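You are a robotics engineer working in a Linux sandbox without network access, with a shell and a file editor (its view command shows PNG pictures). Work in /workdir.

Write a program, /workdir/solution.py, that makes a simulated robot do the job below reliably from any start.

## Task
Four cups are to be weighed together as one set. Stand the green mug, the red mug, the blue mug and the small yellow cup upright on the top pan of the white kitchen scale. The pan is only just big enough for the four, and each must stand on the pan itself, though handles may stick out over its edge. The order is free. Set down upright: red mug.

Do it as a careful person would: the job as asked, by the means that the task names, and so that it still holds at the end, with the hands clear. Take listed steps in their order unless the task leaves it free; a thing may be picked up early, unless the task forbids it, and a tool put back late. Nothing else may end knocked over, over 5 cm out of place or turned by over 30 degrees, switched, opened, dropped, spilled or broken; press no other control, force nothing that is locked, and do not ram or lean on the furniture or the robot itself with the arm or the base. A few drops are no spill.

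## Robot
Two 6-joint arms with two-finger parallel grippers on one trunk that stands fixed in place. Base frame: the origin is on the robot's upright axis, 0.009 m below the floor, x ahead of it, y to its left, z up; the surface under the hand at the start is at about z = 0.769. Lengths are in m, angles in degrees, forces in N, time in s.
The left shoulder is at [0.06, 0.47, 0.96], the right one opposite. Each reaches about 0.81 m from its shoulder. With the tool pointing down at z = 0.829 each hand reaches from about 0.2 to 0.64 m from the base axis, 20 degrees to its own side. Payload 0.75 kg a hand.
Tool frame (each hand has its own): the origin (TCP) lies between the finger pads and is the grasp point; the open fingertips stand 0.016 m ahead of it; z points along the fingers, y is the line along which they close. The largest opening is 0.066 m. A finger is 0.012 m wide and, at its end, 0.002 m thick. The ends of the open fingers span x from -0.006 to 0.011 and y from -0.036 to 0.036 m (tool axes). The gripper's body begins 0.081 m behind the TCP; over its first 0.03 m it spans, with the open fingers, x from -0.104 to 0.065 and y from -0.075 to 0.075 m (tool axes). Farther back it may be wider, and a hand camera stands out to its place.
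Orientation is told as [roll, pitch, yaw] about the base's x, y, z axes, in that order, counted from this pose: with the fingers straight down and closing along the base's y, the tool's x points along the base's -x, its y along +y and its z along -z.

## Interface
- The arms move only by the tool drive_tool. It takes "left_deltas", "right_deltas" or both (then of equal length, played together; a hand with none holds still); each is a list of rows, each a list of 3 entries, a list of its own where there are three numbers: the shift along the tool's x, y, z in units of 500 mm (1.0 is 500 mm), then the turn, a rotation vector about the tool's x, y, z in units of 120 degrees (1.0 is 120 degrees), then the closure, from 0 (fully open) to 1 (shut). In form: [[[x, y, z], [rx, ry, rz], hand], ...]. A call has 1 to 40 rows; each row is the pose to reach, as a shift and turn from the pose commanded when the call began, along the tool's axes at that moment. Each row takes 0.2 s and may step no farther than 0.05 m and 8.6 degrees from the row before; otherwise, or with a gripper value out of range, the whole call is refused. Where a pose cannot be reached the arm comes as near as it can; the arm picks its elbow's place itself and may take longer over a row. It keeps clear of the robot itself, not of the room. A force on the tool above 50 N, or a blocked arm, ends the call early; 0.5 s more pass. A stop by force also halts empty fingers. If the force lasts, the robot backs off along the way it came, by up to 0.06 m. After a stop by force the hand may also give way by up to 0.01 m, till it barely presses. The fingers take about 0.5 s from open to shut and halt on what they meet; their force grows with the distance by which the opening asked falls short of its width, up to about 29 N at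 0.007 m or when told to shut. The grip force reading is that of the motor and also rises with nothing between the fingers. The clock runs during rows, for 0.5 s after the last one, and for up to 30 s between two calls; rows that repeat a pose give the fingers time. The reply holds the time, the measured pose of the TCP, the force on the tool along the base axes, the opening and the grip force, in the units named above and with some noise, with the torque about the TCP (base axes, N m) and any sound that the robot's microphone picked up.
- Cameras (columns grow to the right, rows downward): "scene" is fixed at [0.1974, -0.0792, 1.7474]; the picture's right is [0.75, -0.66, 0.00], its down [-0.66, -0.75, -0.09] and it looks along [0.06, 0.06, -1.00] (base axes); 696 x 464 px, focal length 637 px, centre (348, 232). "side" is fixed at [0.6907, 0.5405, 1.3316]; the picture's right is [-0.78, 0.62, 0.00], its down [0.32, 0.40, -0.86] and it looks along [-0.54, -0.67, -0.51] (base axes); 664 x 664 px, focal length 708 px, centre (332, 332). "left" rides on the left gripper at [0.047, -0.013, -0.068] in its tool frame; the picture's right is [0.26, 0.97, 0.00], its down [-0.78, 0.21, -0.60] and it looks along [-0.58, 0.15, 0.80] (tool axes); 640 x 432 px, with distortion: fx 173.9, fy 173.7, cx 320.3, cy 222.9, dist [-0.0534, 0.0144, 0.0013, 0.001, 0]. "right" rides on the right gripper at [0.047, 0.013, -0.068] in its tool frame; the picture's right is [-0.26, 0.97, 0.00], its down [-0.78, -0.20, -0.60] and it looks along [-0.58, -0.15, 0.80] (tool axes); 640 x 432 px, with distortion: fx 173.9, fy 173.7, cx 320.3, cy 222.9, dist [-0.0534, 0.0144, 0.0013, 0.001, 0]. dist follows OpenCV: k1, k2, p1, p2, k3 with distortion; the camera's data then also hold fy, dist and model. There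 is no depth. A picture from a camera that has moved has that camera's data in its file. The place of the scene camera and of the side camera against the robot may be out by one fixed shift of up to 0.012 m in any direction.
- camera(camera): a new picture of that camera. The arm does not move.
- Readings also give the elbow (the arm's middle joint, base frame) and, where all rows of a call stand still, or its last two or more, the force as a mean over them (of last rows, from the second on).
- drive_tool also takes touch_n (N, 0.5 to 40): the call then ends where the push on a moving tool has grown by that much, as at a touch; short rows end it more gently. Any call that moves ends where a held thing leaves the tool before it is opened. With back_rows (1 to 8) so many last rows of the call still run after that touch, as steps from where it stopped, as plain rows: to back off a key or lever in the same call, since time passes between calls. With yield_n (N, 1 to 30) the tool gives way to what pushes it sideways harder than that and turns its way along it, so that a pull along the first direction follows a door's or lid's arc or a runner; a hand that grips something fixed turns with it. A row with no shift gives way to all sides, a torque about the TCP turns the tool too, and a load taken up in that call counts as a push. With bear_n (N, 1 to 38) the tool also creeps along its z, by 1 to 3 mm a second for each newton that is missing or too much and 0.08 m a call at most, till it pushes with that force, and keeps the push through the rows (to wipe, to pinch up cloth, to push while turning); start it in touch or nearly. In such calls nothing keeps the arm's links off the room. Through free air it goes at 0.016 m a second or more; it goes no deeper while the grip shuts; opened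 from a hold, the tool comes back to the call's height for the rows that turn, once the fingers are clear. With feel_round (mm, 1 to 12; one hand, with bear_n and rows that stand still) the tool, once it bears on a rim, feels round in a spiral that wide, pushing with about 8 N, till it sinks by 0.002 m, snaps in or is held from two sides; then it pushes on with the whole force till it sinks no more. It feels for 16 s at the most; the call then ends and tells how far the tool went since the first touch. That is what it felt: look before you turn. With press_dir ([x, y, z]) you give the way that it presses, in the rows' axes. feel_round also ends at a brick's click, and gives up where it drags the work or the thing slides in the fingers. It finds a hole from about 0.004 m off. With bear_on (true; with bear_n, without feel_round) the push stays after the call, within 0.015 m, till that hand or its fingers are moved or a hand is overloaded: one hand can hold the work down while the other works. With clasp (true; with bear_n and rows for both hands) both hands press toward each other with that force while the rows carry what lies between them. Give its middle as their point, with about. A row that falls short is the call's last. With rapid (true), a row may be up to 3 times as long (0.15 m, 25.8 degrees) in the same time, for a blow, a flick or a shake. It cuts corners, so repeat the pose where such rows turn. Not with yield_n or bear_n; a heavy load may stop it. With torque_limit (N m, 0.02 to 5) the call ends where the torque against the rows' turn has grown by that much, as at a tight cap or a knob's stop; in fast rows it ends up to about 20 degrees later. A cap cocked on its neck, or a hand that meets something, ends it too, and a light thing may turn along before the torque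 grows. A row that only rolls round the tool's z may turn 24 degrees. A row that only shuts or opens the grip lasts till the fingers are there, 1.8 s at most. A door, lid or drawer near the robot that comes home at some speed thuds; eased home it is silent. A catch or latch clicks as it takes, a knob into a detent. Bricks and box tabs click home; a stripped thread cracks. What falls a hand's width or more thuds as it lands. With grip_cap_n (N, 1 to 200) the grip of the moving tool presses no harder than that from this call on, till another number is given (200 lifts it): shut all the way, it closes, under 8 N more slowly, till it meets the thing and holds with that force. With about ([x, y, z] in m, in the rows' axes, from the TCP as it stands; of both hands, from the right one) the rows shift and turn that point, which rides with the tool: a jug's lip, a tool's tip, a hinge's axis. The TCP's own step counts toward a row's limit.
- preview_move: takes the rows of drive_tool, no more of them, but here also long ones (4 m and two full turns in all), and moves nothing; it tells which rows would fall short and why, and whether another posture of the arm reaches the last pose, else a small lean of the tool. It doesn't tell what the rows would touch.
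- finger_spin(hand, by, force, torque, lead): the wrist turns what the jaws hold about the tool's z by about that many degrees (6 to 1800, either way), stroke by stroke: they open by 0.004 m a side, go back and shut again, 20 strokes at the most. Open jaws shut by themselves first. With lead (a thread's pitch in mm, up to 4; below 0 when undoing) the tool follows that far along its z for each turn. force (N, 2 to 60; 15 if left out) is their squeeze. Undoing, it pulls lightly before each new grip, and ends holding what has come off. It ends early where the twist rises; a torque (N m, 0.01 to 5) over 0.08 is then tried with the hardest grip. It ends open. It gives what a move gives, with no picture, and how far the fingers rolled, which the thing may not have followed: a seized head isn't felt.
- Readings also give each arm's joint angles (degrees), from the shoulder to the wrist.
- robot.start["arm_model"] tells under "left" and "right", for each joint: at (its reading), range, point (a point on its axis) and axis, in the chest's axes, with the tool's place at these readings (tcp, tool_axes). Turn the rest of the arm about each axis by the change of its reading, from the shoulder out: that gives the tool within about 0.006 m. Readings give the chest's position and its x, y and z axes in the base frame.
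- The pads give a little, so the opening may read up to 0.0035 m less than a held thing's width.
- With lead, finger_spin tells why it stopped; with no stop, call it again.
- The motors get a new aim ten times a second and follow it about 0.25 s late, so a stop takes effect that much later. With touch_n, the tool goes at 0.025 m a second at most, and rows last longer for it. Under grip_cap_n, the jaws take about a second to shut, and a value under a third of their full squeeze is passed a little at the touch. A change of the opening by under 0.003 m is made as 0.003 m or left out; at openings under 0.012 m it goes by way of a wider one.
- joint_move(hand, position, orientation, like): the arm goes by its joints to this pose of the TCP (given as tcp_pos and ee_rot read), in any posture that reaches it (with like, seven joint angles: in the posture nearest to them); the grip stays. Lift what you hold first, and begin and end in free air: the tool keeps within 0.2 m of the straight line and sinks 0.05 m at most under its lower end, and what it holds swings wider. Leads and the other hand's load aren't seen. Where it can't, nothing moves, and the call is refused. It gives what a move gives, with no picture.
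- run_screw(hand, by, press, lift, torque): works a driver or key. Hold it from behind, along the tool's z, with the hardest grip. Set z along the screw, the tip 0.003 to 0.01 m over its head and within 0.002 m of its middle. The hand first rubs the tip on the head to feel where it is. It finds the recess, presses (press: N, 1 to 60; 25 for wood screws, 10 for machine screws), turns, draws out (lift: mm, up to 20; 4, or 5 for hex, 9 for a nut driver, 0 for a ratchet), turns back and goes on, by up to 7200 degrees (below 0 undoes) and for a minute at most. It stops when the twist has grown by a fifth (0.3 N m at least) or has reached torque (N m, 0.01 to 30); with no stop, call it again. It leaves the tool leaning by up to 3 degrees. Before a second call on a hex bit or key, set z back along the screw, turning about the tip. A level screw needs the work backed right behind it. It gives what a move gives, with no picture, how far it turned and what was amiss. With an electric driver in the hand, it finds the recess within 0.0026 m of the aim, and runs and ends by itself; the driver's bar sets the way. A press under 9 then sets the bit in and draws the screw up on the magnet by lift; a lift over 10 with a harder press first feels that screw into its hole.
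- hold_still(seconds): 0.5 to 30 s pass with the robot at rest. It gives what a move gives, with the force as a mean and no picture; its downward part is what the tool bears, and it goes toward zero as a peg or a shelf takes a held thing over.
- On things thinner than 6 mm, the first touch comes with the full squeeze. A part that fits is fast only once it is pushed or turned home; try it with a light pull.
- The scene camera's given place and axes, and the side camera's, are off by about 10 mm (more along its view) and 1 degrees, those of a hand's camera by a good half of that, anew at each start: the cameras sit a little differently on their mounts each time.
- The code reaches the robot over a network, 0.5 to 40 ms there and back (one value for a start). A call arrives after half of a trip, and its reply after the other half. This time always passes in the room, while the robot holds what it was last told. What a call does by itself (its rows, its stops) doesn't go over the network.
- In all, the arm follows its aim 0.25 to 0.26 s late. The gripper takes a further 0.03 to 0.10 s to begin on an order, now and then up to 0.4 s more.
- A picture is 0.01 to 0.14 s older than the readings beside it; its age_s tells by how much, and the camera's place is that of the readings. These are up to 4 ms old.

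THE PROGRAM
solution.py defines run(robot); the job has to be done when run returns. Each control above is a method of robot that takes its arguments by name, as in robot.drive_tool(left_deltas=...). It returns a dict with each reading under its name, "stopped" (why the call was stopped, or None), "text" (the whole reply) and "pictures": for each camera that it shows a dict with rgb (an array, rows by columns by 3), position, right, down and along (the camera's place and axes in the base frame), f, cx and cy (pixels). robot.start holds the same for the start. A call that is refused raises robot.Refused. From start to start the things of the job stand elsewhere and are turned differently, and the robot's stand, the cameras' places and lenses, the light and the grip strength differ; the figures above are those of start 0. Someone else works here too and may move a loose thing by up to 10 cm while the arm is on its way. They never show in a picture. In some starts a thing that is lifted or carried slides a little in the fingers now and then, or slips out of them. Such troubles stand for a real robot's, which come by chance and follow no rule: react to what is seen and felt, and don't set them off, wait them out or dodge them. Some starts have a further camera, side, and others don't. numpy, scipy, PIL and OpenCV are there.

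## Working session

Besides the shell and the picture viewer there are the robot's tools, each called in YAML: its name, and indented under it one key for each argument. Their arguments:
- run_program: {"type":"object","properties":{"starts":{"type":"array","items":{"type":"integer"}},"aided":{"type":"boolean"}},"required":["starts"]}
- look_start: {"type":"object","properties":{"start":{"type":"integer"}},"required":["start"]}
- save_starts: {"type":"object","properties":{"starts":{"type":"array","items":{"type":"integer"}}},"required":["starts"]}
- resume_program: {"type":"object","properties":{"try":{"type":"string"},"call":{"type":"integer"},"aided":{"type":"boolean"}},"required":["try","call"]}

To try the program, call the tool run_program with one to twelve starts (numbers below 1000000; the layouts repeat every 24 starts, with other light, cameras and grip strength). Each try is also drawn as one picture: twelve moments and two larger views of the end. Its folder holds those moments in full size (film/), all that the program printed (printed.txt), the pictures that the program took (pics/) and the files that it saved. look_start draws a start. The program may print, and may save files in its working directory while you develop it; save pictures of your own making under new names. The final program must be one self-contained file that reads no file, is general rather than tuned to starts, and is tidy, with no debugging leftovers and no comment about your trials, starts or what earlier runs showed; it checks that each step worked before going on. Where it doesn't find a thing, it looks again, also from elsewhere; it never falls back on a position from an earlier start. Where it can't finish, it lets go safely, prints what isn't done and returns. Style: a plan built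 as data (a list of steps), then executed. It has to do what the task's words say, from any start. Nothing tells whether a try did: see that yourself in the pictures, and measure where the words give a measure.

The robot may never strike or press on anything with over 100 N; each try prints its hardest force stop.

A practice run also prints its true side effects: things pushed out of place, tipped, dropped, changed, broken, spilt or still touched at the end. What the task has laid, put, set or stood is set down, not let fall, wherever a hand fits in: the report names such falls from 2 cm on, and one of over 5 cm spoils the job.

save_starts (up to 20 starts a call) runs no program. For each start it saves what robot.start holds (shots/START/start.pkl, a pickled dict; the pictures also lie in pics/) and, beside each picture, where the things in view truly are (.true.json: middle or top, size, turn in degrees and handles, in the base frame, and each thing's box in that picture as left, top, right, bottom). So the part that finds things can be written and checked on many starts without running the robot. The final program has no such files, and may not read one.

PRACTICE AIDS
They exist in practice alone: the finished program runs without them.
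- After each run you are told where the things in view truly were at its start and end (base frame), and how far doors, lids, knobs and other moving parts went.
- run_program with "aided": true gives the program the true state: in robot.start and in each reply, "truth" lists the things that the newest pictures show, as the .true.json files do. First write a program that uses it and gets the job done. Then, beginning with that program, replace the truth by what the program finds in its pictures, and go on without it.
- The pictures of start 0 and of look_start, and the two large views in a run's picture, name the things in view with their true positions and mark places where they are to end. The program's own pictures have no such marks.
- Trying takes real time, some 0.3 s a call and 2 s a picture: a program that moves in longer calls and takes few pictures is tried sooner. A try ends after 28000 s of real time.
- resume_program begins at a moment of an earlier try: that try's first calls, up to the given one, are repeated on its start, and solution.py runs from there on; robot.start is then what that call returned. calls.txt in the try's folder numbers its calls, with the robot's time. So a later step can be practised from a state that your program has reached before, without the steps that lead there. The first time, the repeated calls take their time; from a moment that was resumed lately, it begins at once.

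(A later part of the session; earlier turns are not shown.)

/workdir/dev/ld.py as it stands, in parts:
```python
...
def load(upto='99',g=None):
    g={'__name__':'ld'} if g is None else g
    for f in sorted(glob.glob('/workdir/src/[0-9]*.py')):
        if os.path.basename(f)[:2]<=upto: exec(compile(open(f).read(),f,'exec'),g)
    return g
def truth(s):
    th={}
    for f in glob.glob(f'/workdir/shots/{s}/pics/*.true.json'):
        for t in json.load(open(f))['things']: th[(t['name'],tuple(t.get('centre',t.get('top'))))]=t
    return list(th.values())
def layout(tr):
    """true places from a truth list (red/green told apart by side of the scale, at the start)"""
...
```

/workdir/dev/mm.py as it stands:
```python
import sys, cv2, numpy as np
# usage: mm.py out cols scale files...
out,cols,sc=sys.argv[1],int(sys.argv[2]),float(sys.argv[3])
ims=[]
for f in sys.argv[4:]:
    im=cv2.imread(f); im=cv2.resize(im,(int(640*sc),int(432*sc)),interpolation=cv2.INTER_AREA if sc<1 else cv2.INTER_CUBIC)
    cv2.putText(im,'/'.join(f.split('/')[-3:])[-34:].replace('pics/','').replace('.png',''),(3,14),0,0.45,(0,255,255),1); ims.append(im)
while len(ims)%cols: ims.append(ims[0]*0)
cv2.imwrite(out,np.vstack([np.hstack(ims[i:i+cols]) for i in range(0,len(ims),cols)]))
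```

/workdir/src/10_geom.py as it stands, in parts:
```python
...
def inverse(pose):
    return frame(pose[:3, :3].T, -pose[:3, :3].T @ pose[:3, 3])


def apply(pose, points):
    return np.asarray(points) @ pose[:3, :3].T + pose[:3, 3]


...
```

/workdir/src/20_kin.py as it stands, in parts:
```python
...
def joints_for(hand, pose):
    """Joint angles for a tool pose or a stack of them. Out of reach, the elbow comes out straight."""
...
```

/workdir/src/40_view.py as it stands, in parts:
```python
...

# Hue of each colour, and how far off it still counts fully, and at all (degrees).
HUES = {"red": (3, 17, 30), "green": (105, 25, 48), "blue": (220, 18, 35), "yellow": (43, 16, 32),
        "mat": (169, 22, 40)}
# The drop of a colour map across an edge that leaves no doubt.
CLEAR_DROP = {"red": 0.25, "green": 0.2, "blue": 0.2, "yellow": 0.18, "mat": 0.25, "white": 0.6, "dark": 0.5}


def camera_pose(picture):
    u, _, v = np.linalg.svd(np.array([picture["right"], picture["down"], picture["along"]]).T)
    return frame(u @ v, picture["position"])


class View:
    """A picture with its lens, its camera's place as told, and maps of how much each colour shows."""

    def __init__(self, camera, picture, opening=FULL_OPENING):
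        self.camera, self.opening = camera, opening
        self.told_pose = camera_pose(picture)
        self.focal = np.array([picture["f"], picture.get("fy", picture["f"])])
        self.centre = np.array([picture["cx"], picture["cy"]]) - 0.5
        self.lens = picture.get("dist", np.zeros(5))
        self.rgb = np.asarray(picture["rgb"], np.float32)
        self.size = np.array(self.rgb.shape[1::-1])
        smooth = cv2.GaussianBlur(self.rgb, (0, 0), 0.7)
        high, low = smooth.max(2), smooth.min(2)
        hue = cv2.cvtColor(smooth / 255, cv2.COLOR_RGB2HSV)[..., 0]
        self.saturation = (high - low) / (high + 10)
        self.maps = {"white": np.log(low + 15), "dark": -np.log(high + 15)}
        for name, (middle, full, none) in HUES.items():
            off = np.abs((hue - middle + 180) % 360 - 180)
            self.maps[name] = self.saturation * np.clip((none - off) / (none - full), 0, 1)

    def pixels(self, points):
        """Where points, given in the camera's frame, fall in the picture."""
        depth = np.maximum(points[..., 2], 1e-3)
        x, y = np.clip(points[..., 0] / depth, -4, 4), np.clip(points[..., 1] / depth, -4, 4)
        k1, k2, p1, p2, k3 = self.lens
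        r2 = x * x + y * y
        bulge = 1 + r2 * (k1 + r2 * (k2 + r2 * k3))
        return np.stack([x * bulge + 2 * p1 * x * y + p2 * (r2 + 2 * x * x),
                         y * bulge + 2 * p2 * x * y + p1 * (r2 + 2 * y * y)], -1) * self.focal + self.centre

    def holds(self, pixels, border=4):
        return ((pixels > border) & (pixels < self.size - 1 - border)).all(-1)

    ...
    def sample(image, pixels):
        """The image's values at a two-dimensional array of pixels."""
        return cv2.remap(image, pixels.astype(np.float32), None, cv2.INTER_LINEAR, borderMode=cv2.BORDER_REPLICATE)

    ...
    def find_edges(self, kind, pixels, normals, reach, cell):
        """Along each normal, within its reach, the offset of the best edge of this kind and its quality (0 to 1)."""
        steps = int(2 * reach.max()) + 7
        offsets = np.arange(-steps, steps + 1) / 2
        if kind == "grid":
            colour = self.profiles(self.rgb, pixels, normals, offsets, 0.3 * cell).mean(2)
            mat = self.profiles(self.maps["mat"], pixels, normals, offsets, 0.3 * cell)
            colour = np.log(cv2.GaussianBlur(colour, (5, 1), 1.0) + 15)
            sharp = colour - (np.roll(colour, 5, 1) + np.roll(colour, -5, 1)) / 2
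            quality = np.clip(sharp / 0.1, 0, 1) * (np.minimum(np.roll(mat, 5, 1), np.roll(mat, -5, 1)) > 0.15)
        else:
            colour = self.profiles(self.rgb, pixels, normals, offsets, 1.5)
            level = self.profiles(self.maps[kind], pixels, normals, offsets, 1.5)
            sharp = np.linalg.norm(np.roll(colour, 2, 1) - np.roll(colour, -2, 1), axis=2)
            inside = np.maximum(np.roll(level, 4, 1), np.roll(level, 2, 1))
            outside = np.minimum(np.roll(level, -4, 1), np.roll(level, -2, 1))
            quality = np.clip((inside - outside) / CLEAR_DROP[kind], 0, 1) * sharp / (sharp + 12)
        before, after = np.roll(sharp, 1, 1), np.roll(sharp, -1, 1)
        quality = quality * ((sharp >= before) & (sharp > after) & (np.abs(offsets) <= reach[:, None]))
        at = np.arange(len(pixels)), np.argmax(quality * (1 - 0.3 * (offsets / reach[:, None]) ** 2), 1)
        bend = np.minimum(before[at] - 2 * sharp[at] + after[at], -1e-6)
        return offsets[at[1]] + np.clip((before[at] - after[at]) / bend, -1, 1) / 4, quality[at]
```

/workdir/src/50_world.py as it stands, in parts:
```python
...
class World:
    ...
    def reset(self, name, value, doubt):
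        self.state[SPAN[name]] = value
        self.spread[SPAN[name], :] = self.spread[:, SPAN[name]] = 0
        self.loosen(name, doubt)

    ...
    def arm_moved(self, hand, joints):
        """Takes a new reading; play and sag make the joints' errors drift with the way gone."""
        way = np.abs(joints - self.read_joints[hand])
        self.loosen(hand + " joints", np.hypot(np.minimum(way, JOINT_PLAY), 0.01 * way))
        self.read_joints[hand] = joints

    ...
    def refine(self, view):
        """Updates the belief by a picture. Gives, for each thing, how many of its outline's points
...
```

View /workdir/dev/p.png

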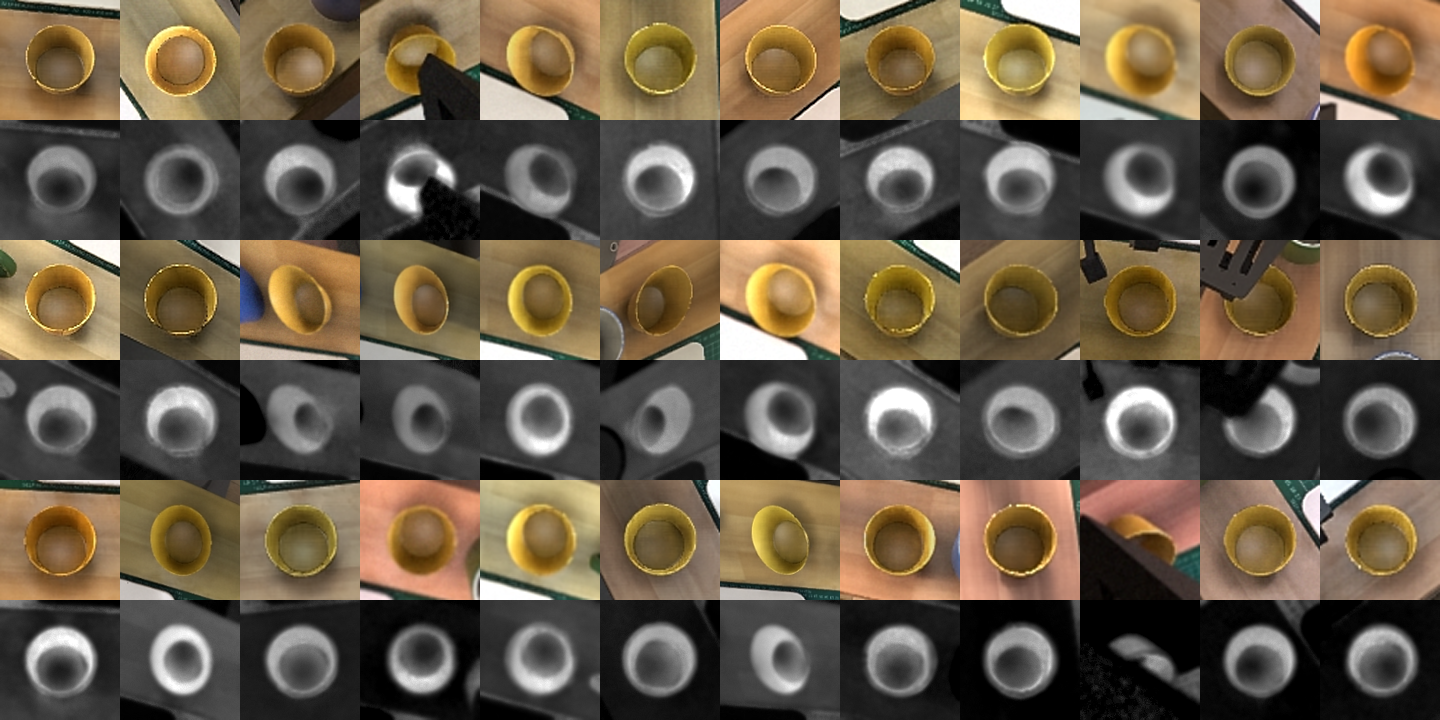

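```bash
cd /workdir; export OMP_NUM_THREADS=1; cat > dev/a12.py <<'E'
import sys; sys.path.insert(0,'/workdir/dev')
from ld import *; load('50',globals())
np.set_printoptions(linewidth=200,precision=2,suppress=True)
for s in range(24):
    st=pickle.load(open(f'/workdir/shots/{s}/start.pkl','rb')); tr=truth(s); L=layout(tr)
    p=st['pictures']['scene']; a=np.array(p['along']); c=np.array(p['position']); look=c+a*(0.76-c[2])/a[2]
    tall=[]
    for t in tr:
        top=t.get('top_z',t.get('foot_top_z',[0,0])[1])
        if top>0.9 and 'centre' in t and np.hypot(*t['centre'][:2])<1.0: tall.append(f"{t['name'][:10]}{np.array(t['centre'][:2])}{top:.2f}")
    print(s,'cam',c,'look',look[:2],'sc',L['scale'][:2],round(L['scale'][2]/DEG),'L',np.array(st['left_tcp_pos']),'R',np.array(st['right_tcp_pos']),*tall)
E
python3 dev/a12.py; python3 dev/mm.py dev/p.png 4 0.7 $(for s in 1 19 22 7 21 3 9 15; do ls shots/$s/pics/*scene.png; done) $(for s in 1 19 7 21; do ls shots/$s/pics/*side.png; done)
```

```text
0 cam [ 0.2  -0.08  1.75] look [ 0.25 -0.02] sc [ 0.49 -0.05] 5 L [0.34 0.08 1.03] R [ 0.36 -0.21  1.05]
1 cam [ 0.34 -0.74  1.7 ] look [ 0.44 -0.43] sc [ 0.56 -0.64] -49 L [ 0.29 -0.05  0.96] R [ 0.3  -0.38  0.98]
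2 cam [-0.    0.03  2.04] look [ 0.24 -0.05] sc [ 0.44 -0.02] 7 L [0.28 0.08 1.08] R [ 0.37 -0.2   1.03]
3 cam [0.03 0.19 1.67] look [ 0.22 -0.02] sc [ 0.43 -0.02] 6 L [0.33 0.13 1.01] R [ 0.37 -0.19  1.02]
4 cam [-0.06 -0.22  2.07] look [0.28 0.02] sc [ 0.44 -0.05] 1 L [0.29 0.05 1.06] R [ 0.37 -0.27  1.01]
5 cam [-0.04  0.06  1.68] look [ 0.26 -0.11] sc [ 0.39 -0.13] -7 L [0.35 0.02 1.01] R [ 0.35 -0.43  1.03]
6 cam [ 0.15 -0.09  1.74] look [ 0.33 -0.04] sc [ 0.48 -0.11] 2 L [0.35 0.04 1.02] R [ 0.44 -0.33  1.03]
7 cam [0.42 0.61 1.77] look [0.38 0.46] sc [0.55 0.65] 50 L [0.32 0.48 1.  ] R [0.35 0.01 0.96]
8 cam [-0.01 -0.01  1.64] look [0.37 0.04] sc [0.46 0.01] 1 L [0.32 0.16 1.09] R [ 0.34 -0.11  0.97]
9 cam [ 0.13 -0.05  2.09] look [ 0.26 -0.13] sc [ 0.49 -0.17] 5 L [ 0.35 -0.01  0.96] R [ 0.41 -0.41  1.05]
10 cam [ 0.46 -0.09  1.68] look [0.25 0.06] sc [0.52 0.01] 5 L [0.32 0.15 1.06] R [ 0.26 -0.13  1.09]
11 cam [ 0.22 -0.19  2.05] look [0.29 0.04] sc [0.51 0.02] 7 L [0.39 0.16 0.97] R [ 0.28 -0.09  1.05]
12 cam [-0.04 -0.09  2.02] look [0.28 0.09] sc [ 0.45 -0.  ] -3 L [0.38 0.17 0.99] R [ 0.27 -0.11  1.08]
13 cam [ 0.48 -0.17  1.66] look [0.23 0.06] sc [ 0.5  -0.01] -5 L [0.31 0.18 1.09] R [ 0.33 -0.12  0.99]
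14 cam [ 0.16 -0.15  1.73] look [ 0.25 -0.  ] sc [ 0.43 -0.07] 0 L [0.34 0.1  1.04] R [ 0.42 -0.29  0.99]
15 cam [0.62 0.1  2.01] look [0.26 0.  ] sc [0.51 0.03] -4 L [0.31 0.18 1.07] R [ 0.34 -0.08  1.01]
16 cam [ 0.2  -0.19  1.74] look [0.2  0.02] sc [ 0.44 -0.  ] 6 L [0.34 0.1  1.01] R [ 0.31 -0.17  1.07]
17 cam [ 0.04 -0.08  1.71] look [ 0.35 -0.03] sc [ 0.46 -0.09] 3 L [0.34 0.09 1.  ] R [ 0.33 -0.26  1.08]
18 cam [ 0.07 -0.09  1.67] look [0.31 0.04] sc [ 0.46 -0.02] -1 L [0.28 0.08 1.07] R [ 0.32 -0.16  1.07]
19 cam [ 0.63 -0.53  1.77] look [ 0.37 -0.43] sc [ 0.53 -0.7 ] -47 L [ 0.29 -0.03  0.96] R [ 0.32 -0.41  1.07]
20 cam [0.03 0.19 1.65] look [0.25 0.03] sc [0.44 0.02] 5 L [0.36 0.21 0.99] R [ 0.38 -0.17  0.99]
21 cam [0.74 0.5  1.72] look [0.41 0.39] sc [0.61 0.66] 52 L [0.38 0.42 1.04] R [0.35 0.02 0.96]
22 cam [ 0.67 -0.36  1.73] look [ 0.36 -0.4 ] sc [ 0.55 -0.68] -51 L [ 0.29 -0.04  0.96] R [ 0.38 -0.42  1.02]
23 cam [0.13 0.04 1.69] look [0.24 0.04] sc [0.43 0.03] 5 L [0.35 0.22 1.01] R [ 0.39 -0.14  0.95]
```

View /workdir/dev/p.png

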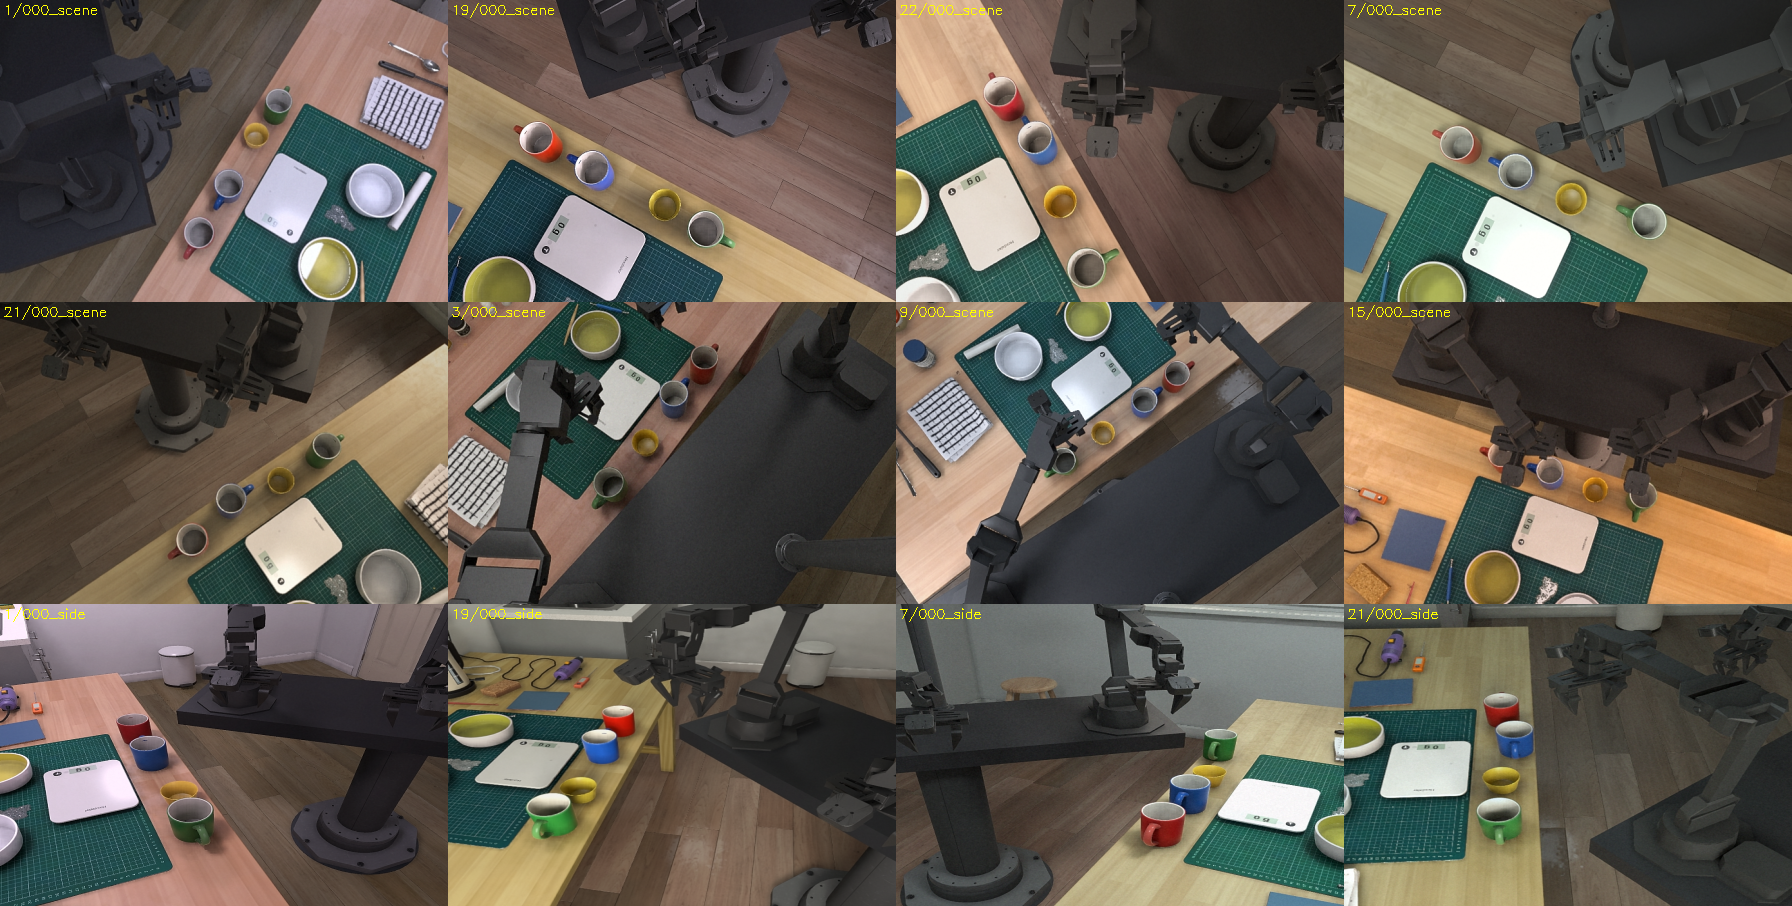

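```bash
cd /workdir; export OMP_NUM_THREADS=1; cat > dev/a13.py <<'E'
import sys; sys.path.insert(0,'/workdir/dev')
from ld import *; load('50',globals())
rows=[]
for z in (0.84,0.88):
  ims=[]
  for s in (15,3,22,5):
    st=pickle.load(open(f'/workdir/shots/{s}/start.pkl','rb')); v=View('scene',st['pictures']['scene'])
    xs=np.arange(0.45,-0.3,-0.002); ys=np.arange(0.7,-0.7,-0.002)
    P=np.stack([*np.meshgrid(xs,ys),np.full((len(ys),len(xs)),z)],-1)
    px=v.pixels(apply(inverse(v.told_pose),P)); im=(255*(v.sample(v.rgb,px)/255)**.5*v.holds(px)[...,None]).astype(np.uint8)[...,::-1].copy()
    for x in (0.1,0.2,0.3): im[::6,int((0.45-x)/.002)]=(0,255,255)
    for y in (-.6,-.5,0,.5,.6): im[int((0.7-y)/.002),::6]=(0,255,255)
    ims.append(im)
  rows.append(np.hstack(ims))
cv2.imwrite('/workdir/dev/p.png',np.vstack(rows))
E
python3 dev/a13.py
```

```text
(no output)
```

View /workdir/dev/p.png

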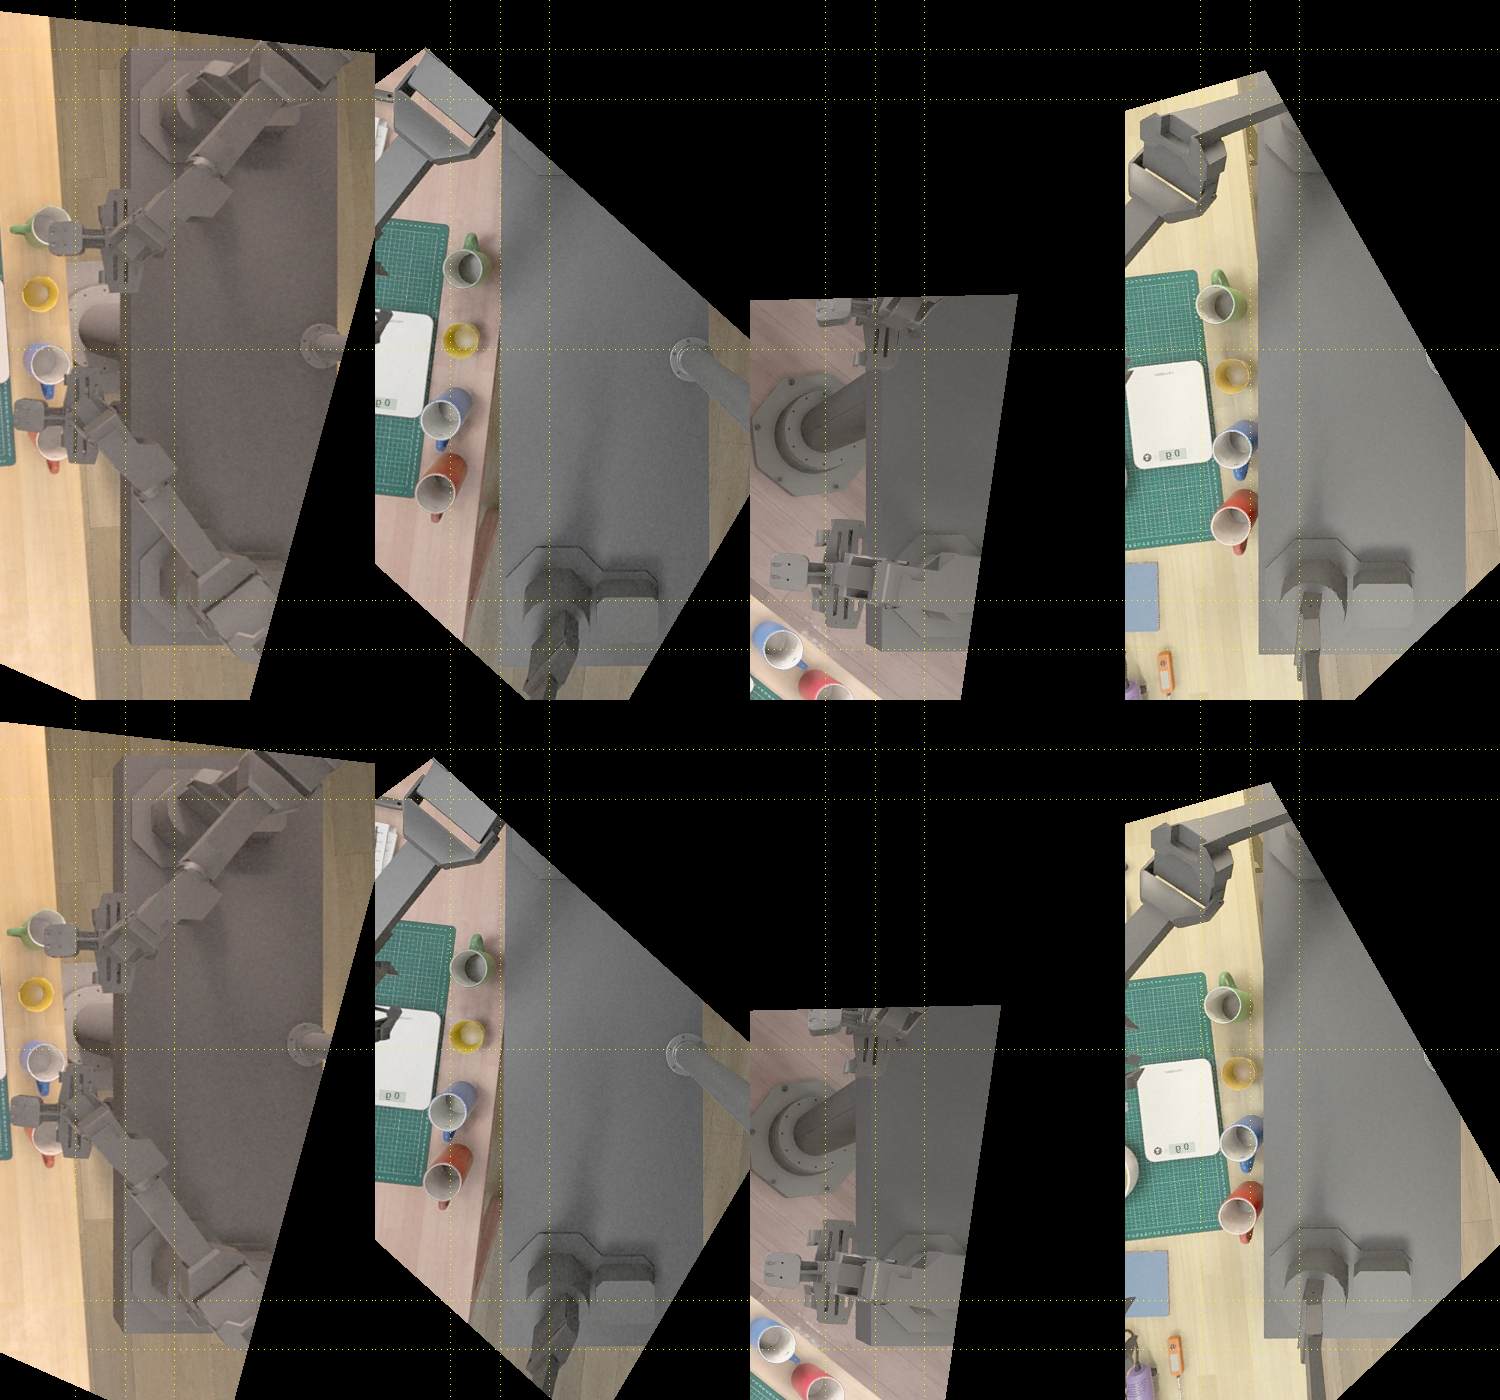

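```bash
cd /workdir; export OMP_NUM_THREADS=1; python3 - <<'E'
s=open('src/40_view.py').read()
a=s.index('# Hue of each colour'); b=s.index('def camera_pose')
s=s[:a]+'''# The drop of a colour map across an edge that leaves no doubt.
CLEAR_DROP = {"red": 0.3, "green": 0.15, "blue": 0.2, "yellow": 0.18, "mat": 0.25, "white": 0.6, "dark": 0.5}


def colour_maps(rgb):
    """How much each colour shows. They rest on ratios of the channels, so light and shade matter little."""
    r, g, b = np.moveaxis(np.log(cv2.GaussianBlur(rgb, (0, 0), 0.7) + 14), -1, 0)
    high, low = np.maximum(np.maximum(r, g), b), np.minimum(np.minimum(r, g), b)
    hues = {"red": r - g - 0.7 * np.maximum(g - b, 0) - 0.15,
            "green": np.minimum(g - r + 0.05, g - b - 0.08),
            "blue": b - np.maximum(r, g) - 0.03,
            "yellow": g - b - np.maximum(0.5 * (r - g), 1.5 * (g - r)),
            "mat": g - r - 1.3 * np.abs(g - b - 0.05)}
    return {"white": 2 * low - high, "dark": -high, **{name: np.maximum(hue, 0) for name, hue in hues.items()}}


'''+s[b:]
a=s.index('        smooth = cv2.GaussianBlur(self.rgb'); b=s.index('    def pixels')
s=s[:a]+'        self.maps = colour_maps(self.rgb)\n\n'+s[b:]
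s=s.replace("inside = np.maximum(np.roll(level, 4, 1), np.roll(level, 2, 1))","inside = np.max([np.roll(level, k, 1) for k in (2, 4, 6)], 0)")
s=s.replace("steps = int(2 * reach.max()) + 7","steps = int(2 * reach.max()) + 8")
open('src/40_view.py','w').write(s)
E
cat > dev/a14.py <<'E'
import sys; sys.path.insert(0,'/workdir/dev')
from ld import *; load('50',globals()); from viz import *
np.set_printoptions(linewidth=200,precision=2,suppress=True)
for s in (4,12,17):
    st=pickle.load(open(f'/workdir/shots/{s}/start.pkl','rb')); L=layout(truth(s))
    log=pickle.load(open(f'/workdir/runs/006_start{s}/log.pkl','rb'))
    W=World(st); W.reset('table',L['table'],.0005)
    for k in ['mat','scale',*CUPS]: W.reset(k,L[k],[.001,.001,.01]); W.found.add(k)
    sup={}
    for e in log:
        if 'pic' not in e: continue
        h=e['hand']; v=View(h,e['pic'],e['read'][h+'_opening'])
        q=joints_for(h,v.told_pose@inverse(W.told_mount[h])); W.arm_moved(h,q)
        for k,(n,x) in W.refine(v).items(): sup.setdefault(k,[]).append((n,n*x))
    print(s,{k:round(np.sum(v,0)[1]/np.sum(v,0)[0],2).item() for k,v in sorted(sup.items())},[(k,((W[k]-L[k])*[1e3,1e3,57]).round(1).tolist()[:2]) for k in L if k!='table'])
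E
python3 dev/a14.py; python3 dev/a8.py 17 5 7 13 15 >/dev/null
```

```text
4 {'blue': 0.9, 'green': 0.79, 'left': 0.88, 'mat': 0.83, 'red': 0.97, 'right': 0.92, 'scale': 1.0, 'yellow': 0.97} [('scale', [0.5, 0.3]), ('mat', [0.6, 0.3]), ('yellow', [0.0, 1.2]), ('blue', [-0.1, 0.1]), ('red', [-1.2, -0.7]), ('green', [0.3, -0.3])]
12 {'blue': 0.81, 'green': 0.72, 'left': 0.87, 'mat': 0.86, 'red': 0.94, 'right': 0.93, 'scale': 1.0, 'yellow': 0.96} [('scale', [-1.0, 1.1]), ('mat', [-0.9, 1.1]), ('yellow', [-0.8, -0.3]), ('blue', [-0.8, -1.2]), ('red', [-0.1, -1.2]), ('green', [-0.3, 0.6])]
17 {'blue': 0.73, 'green': 0.85, 'left': 0.74, 'mat': 0.81, 'red': 0.91, 'right': 0.82, 'scale': 1.0, 'yellow': 0.86} [('scale', [0.3, 0.3]), ('mat', [0.6, -0.1]), ('yellow', [0.1, 0.6]), ('blue', [-1.0, -0.3]), ('red', [-0.9, -0.8]), ('green', [0.3, 1.5])]
```

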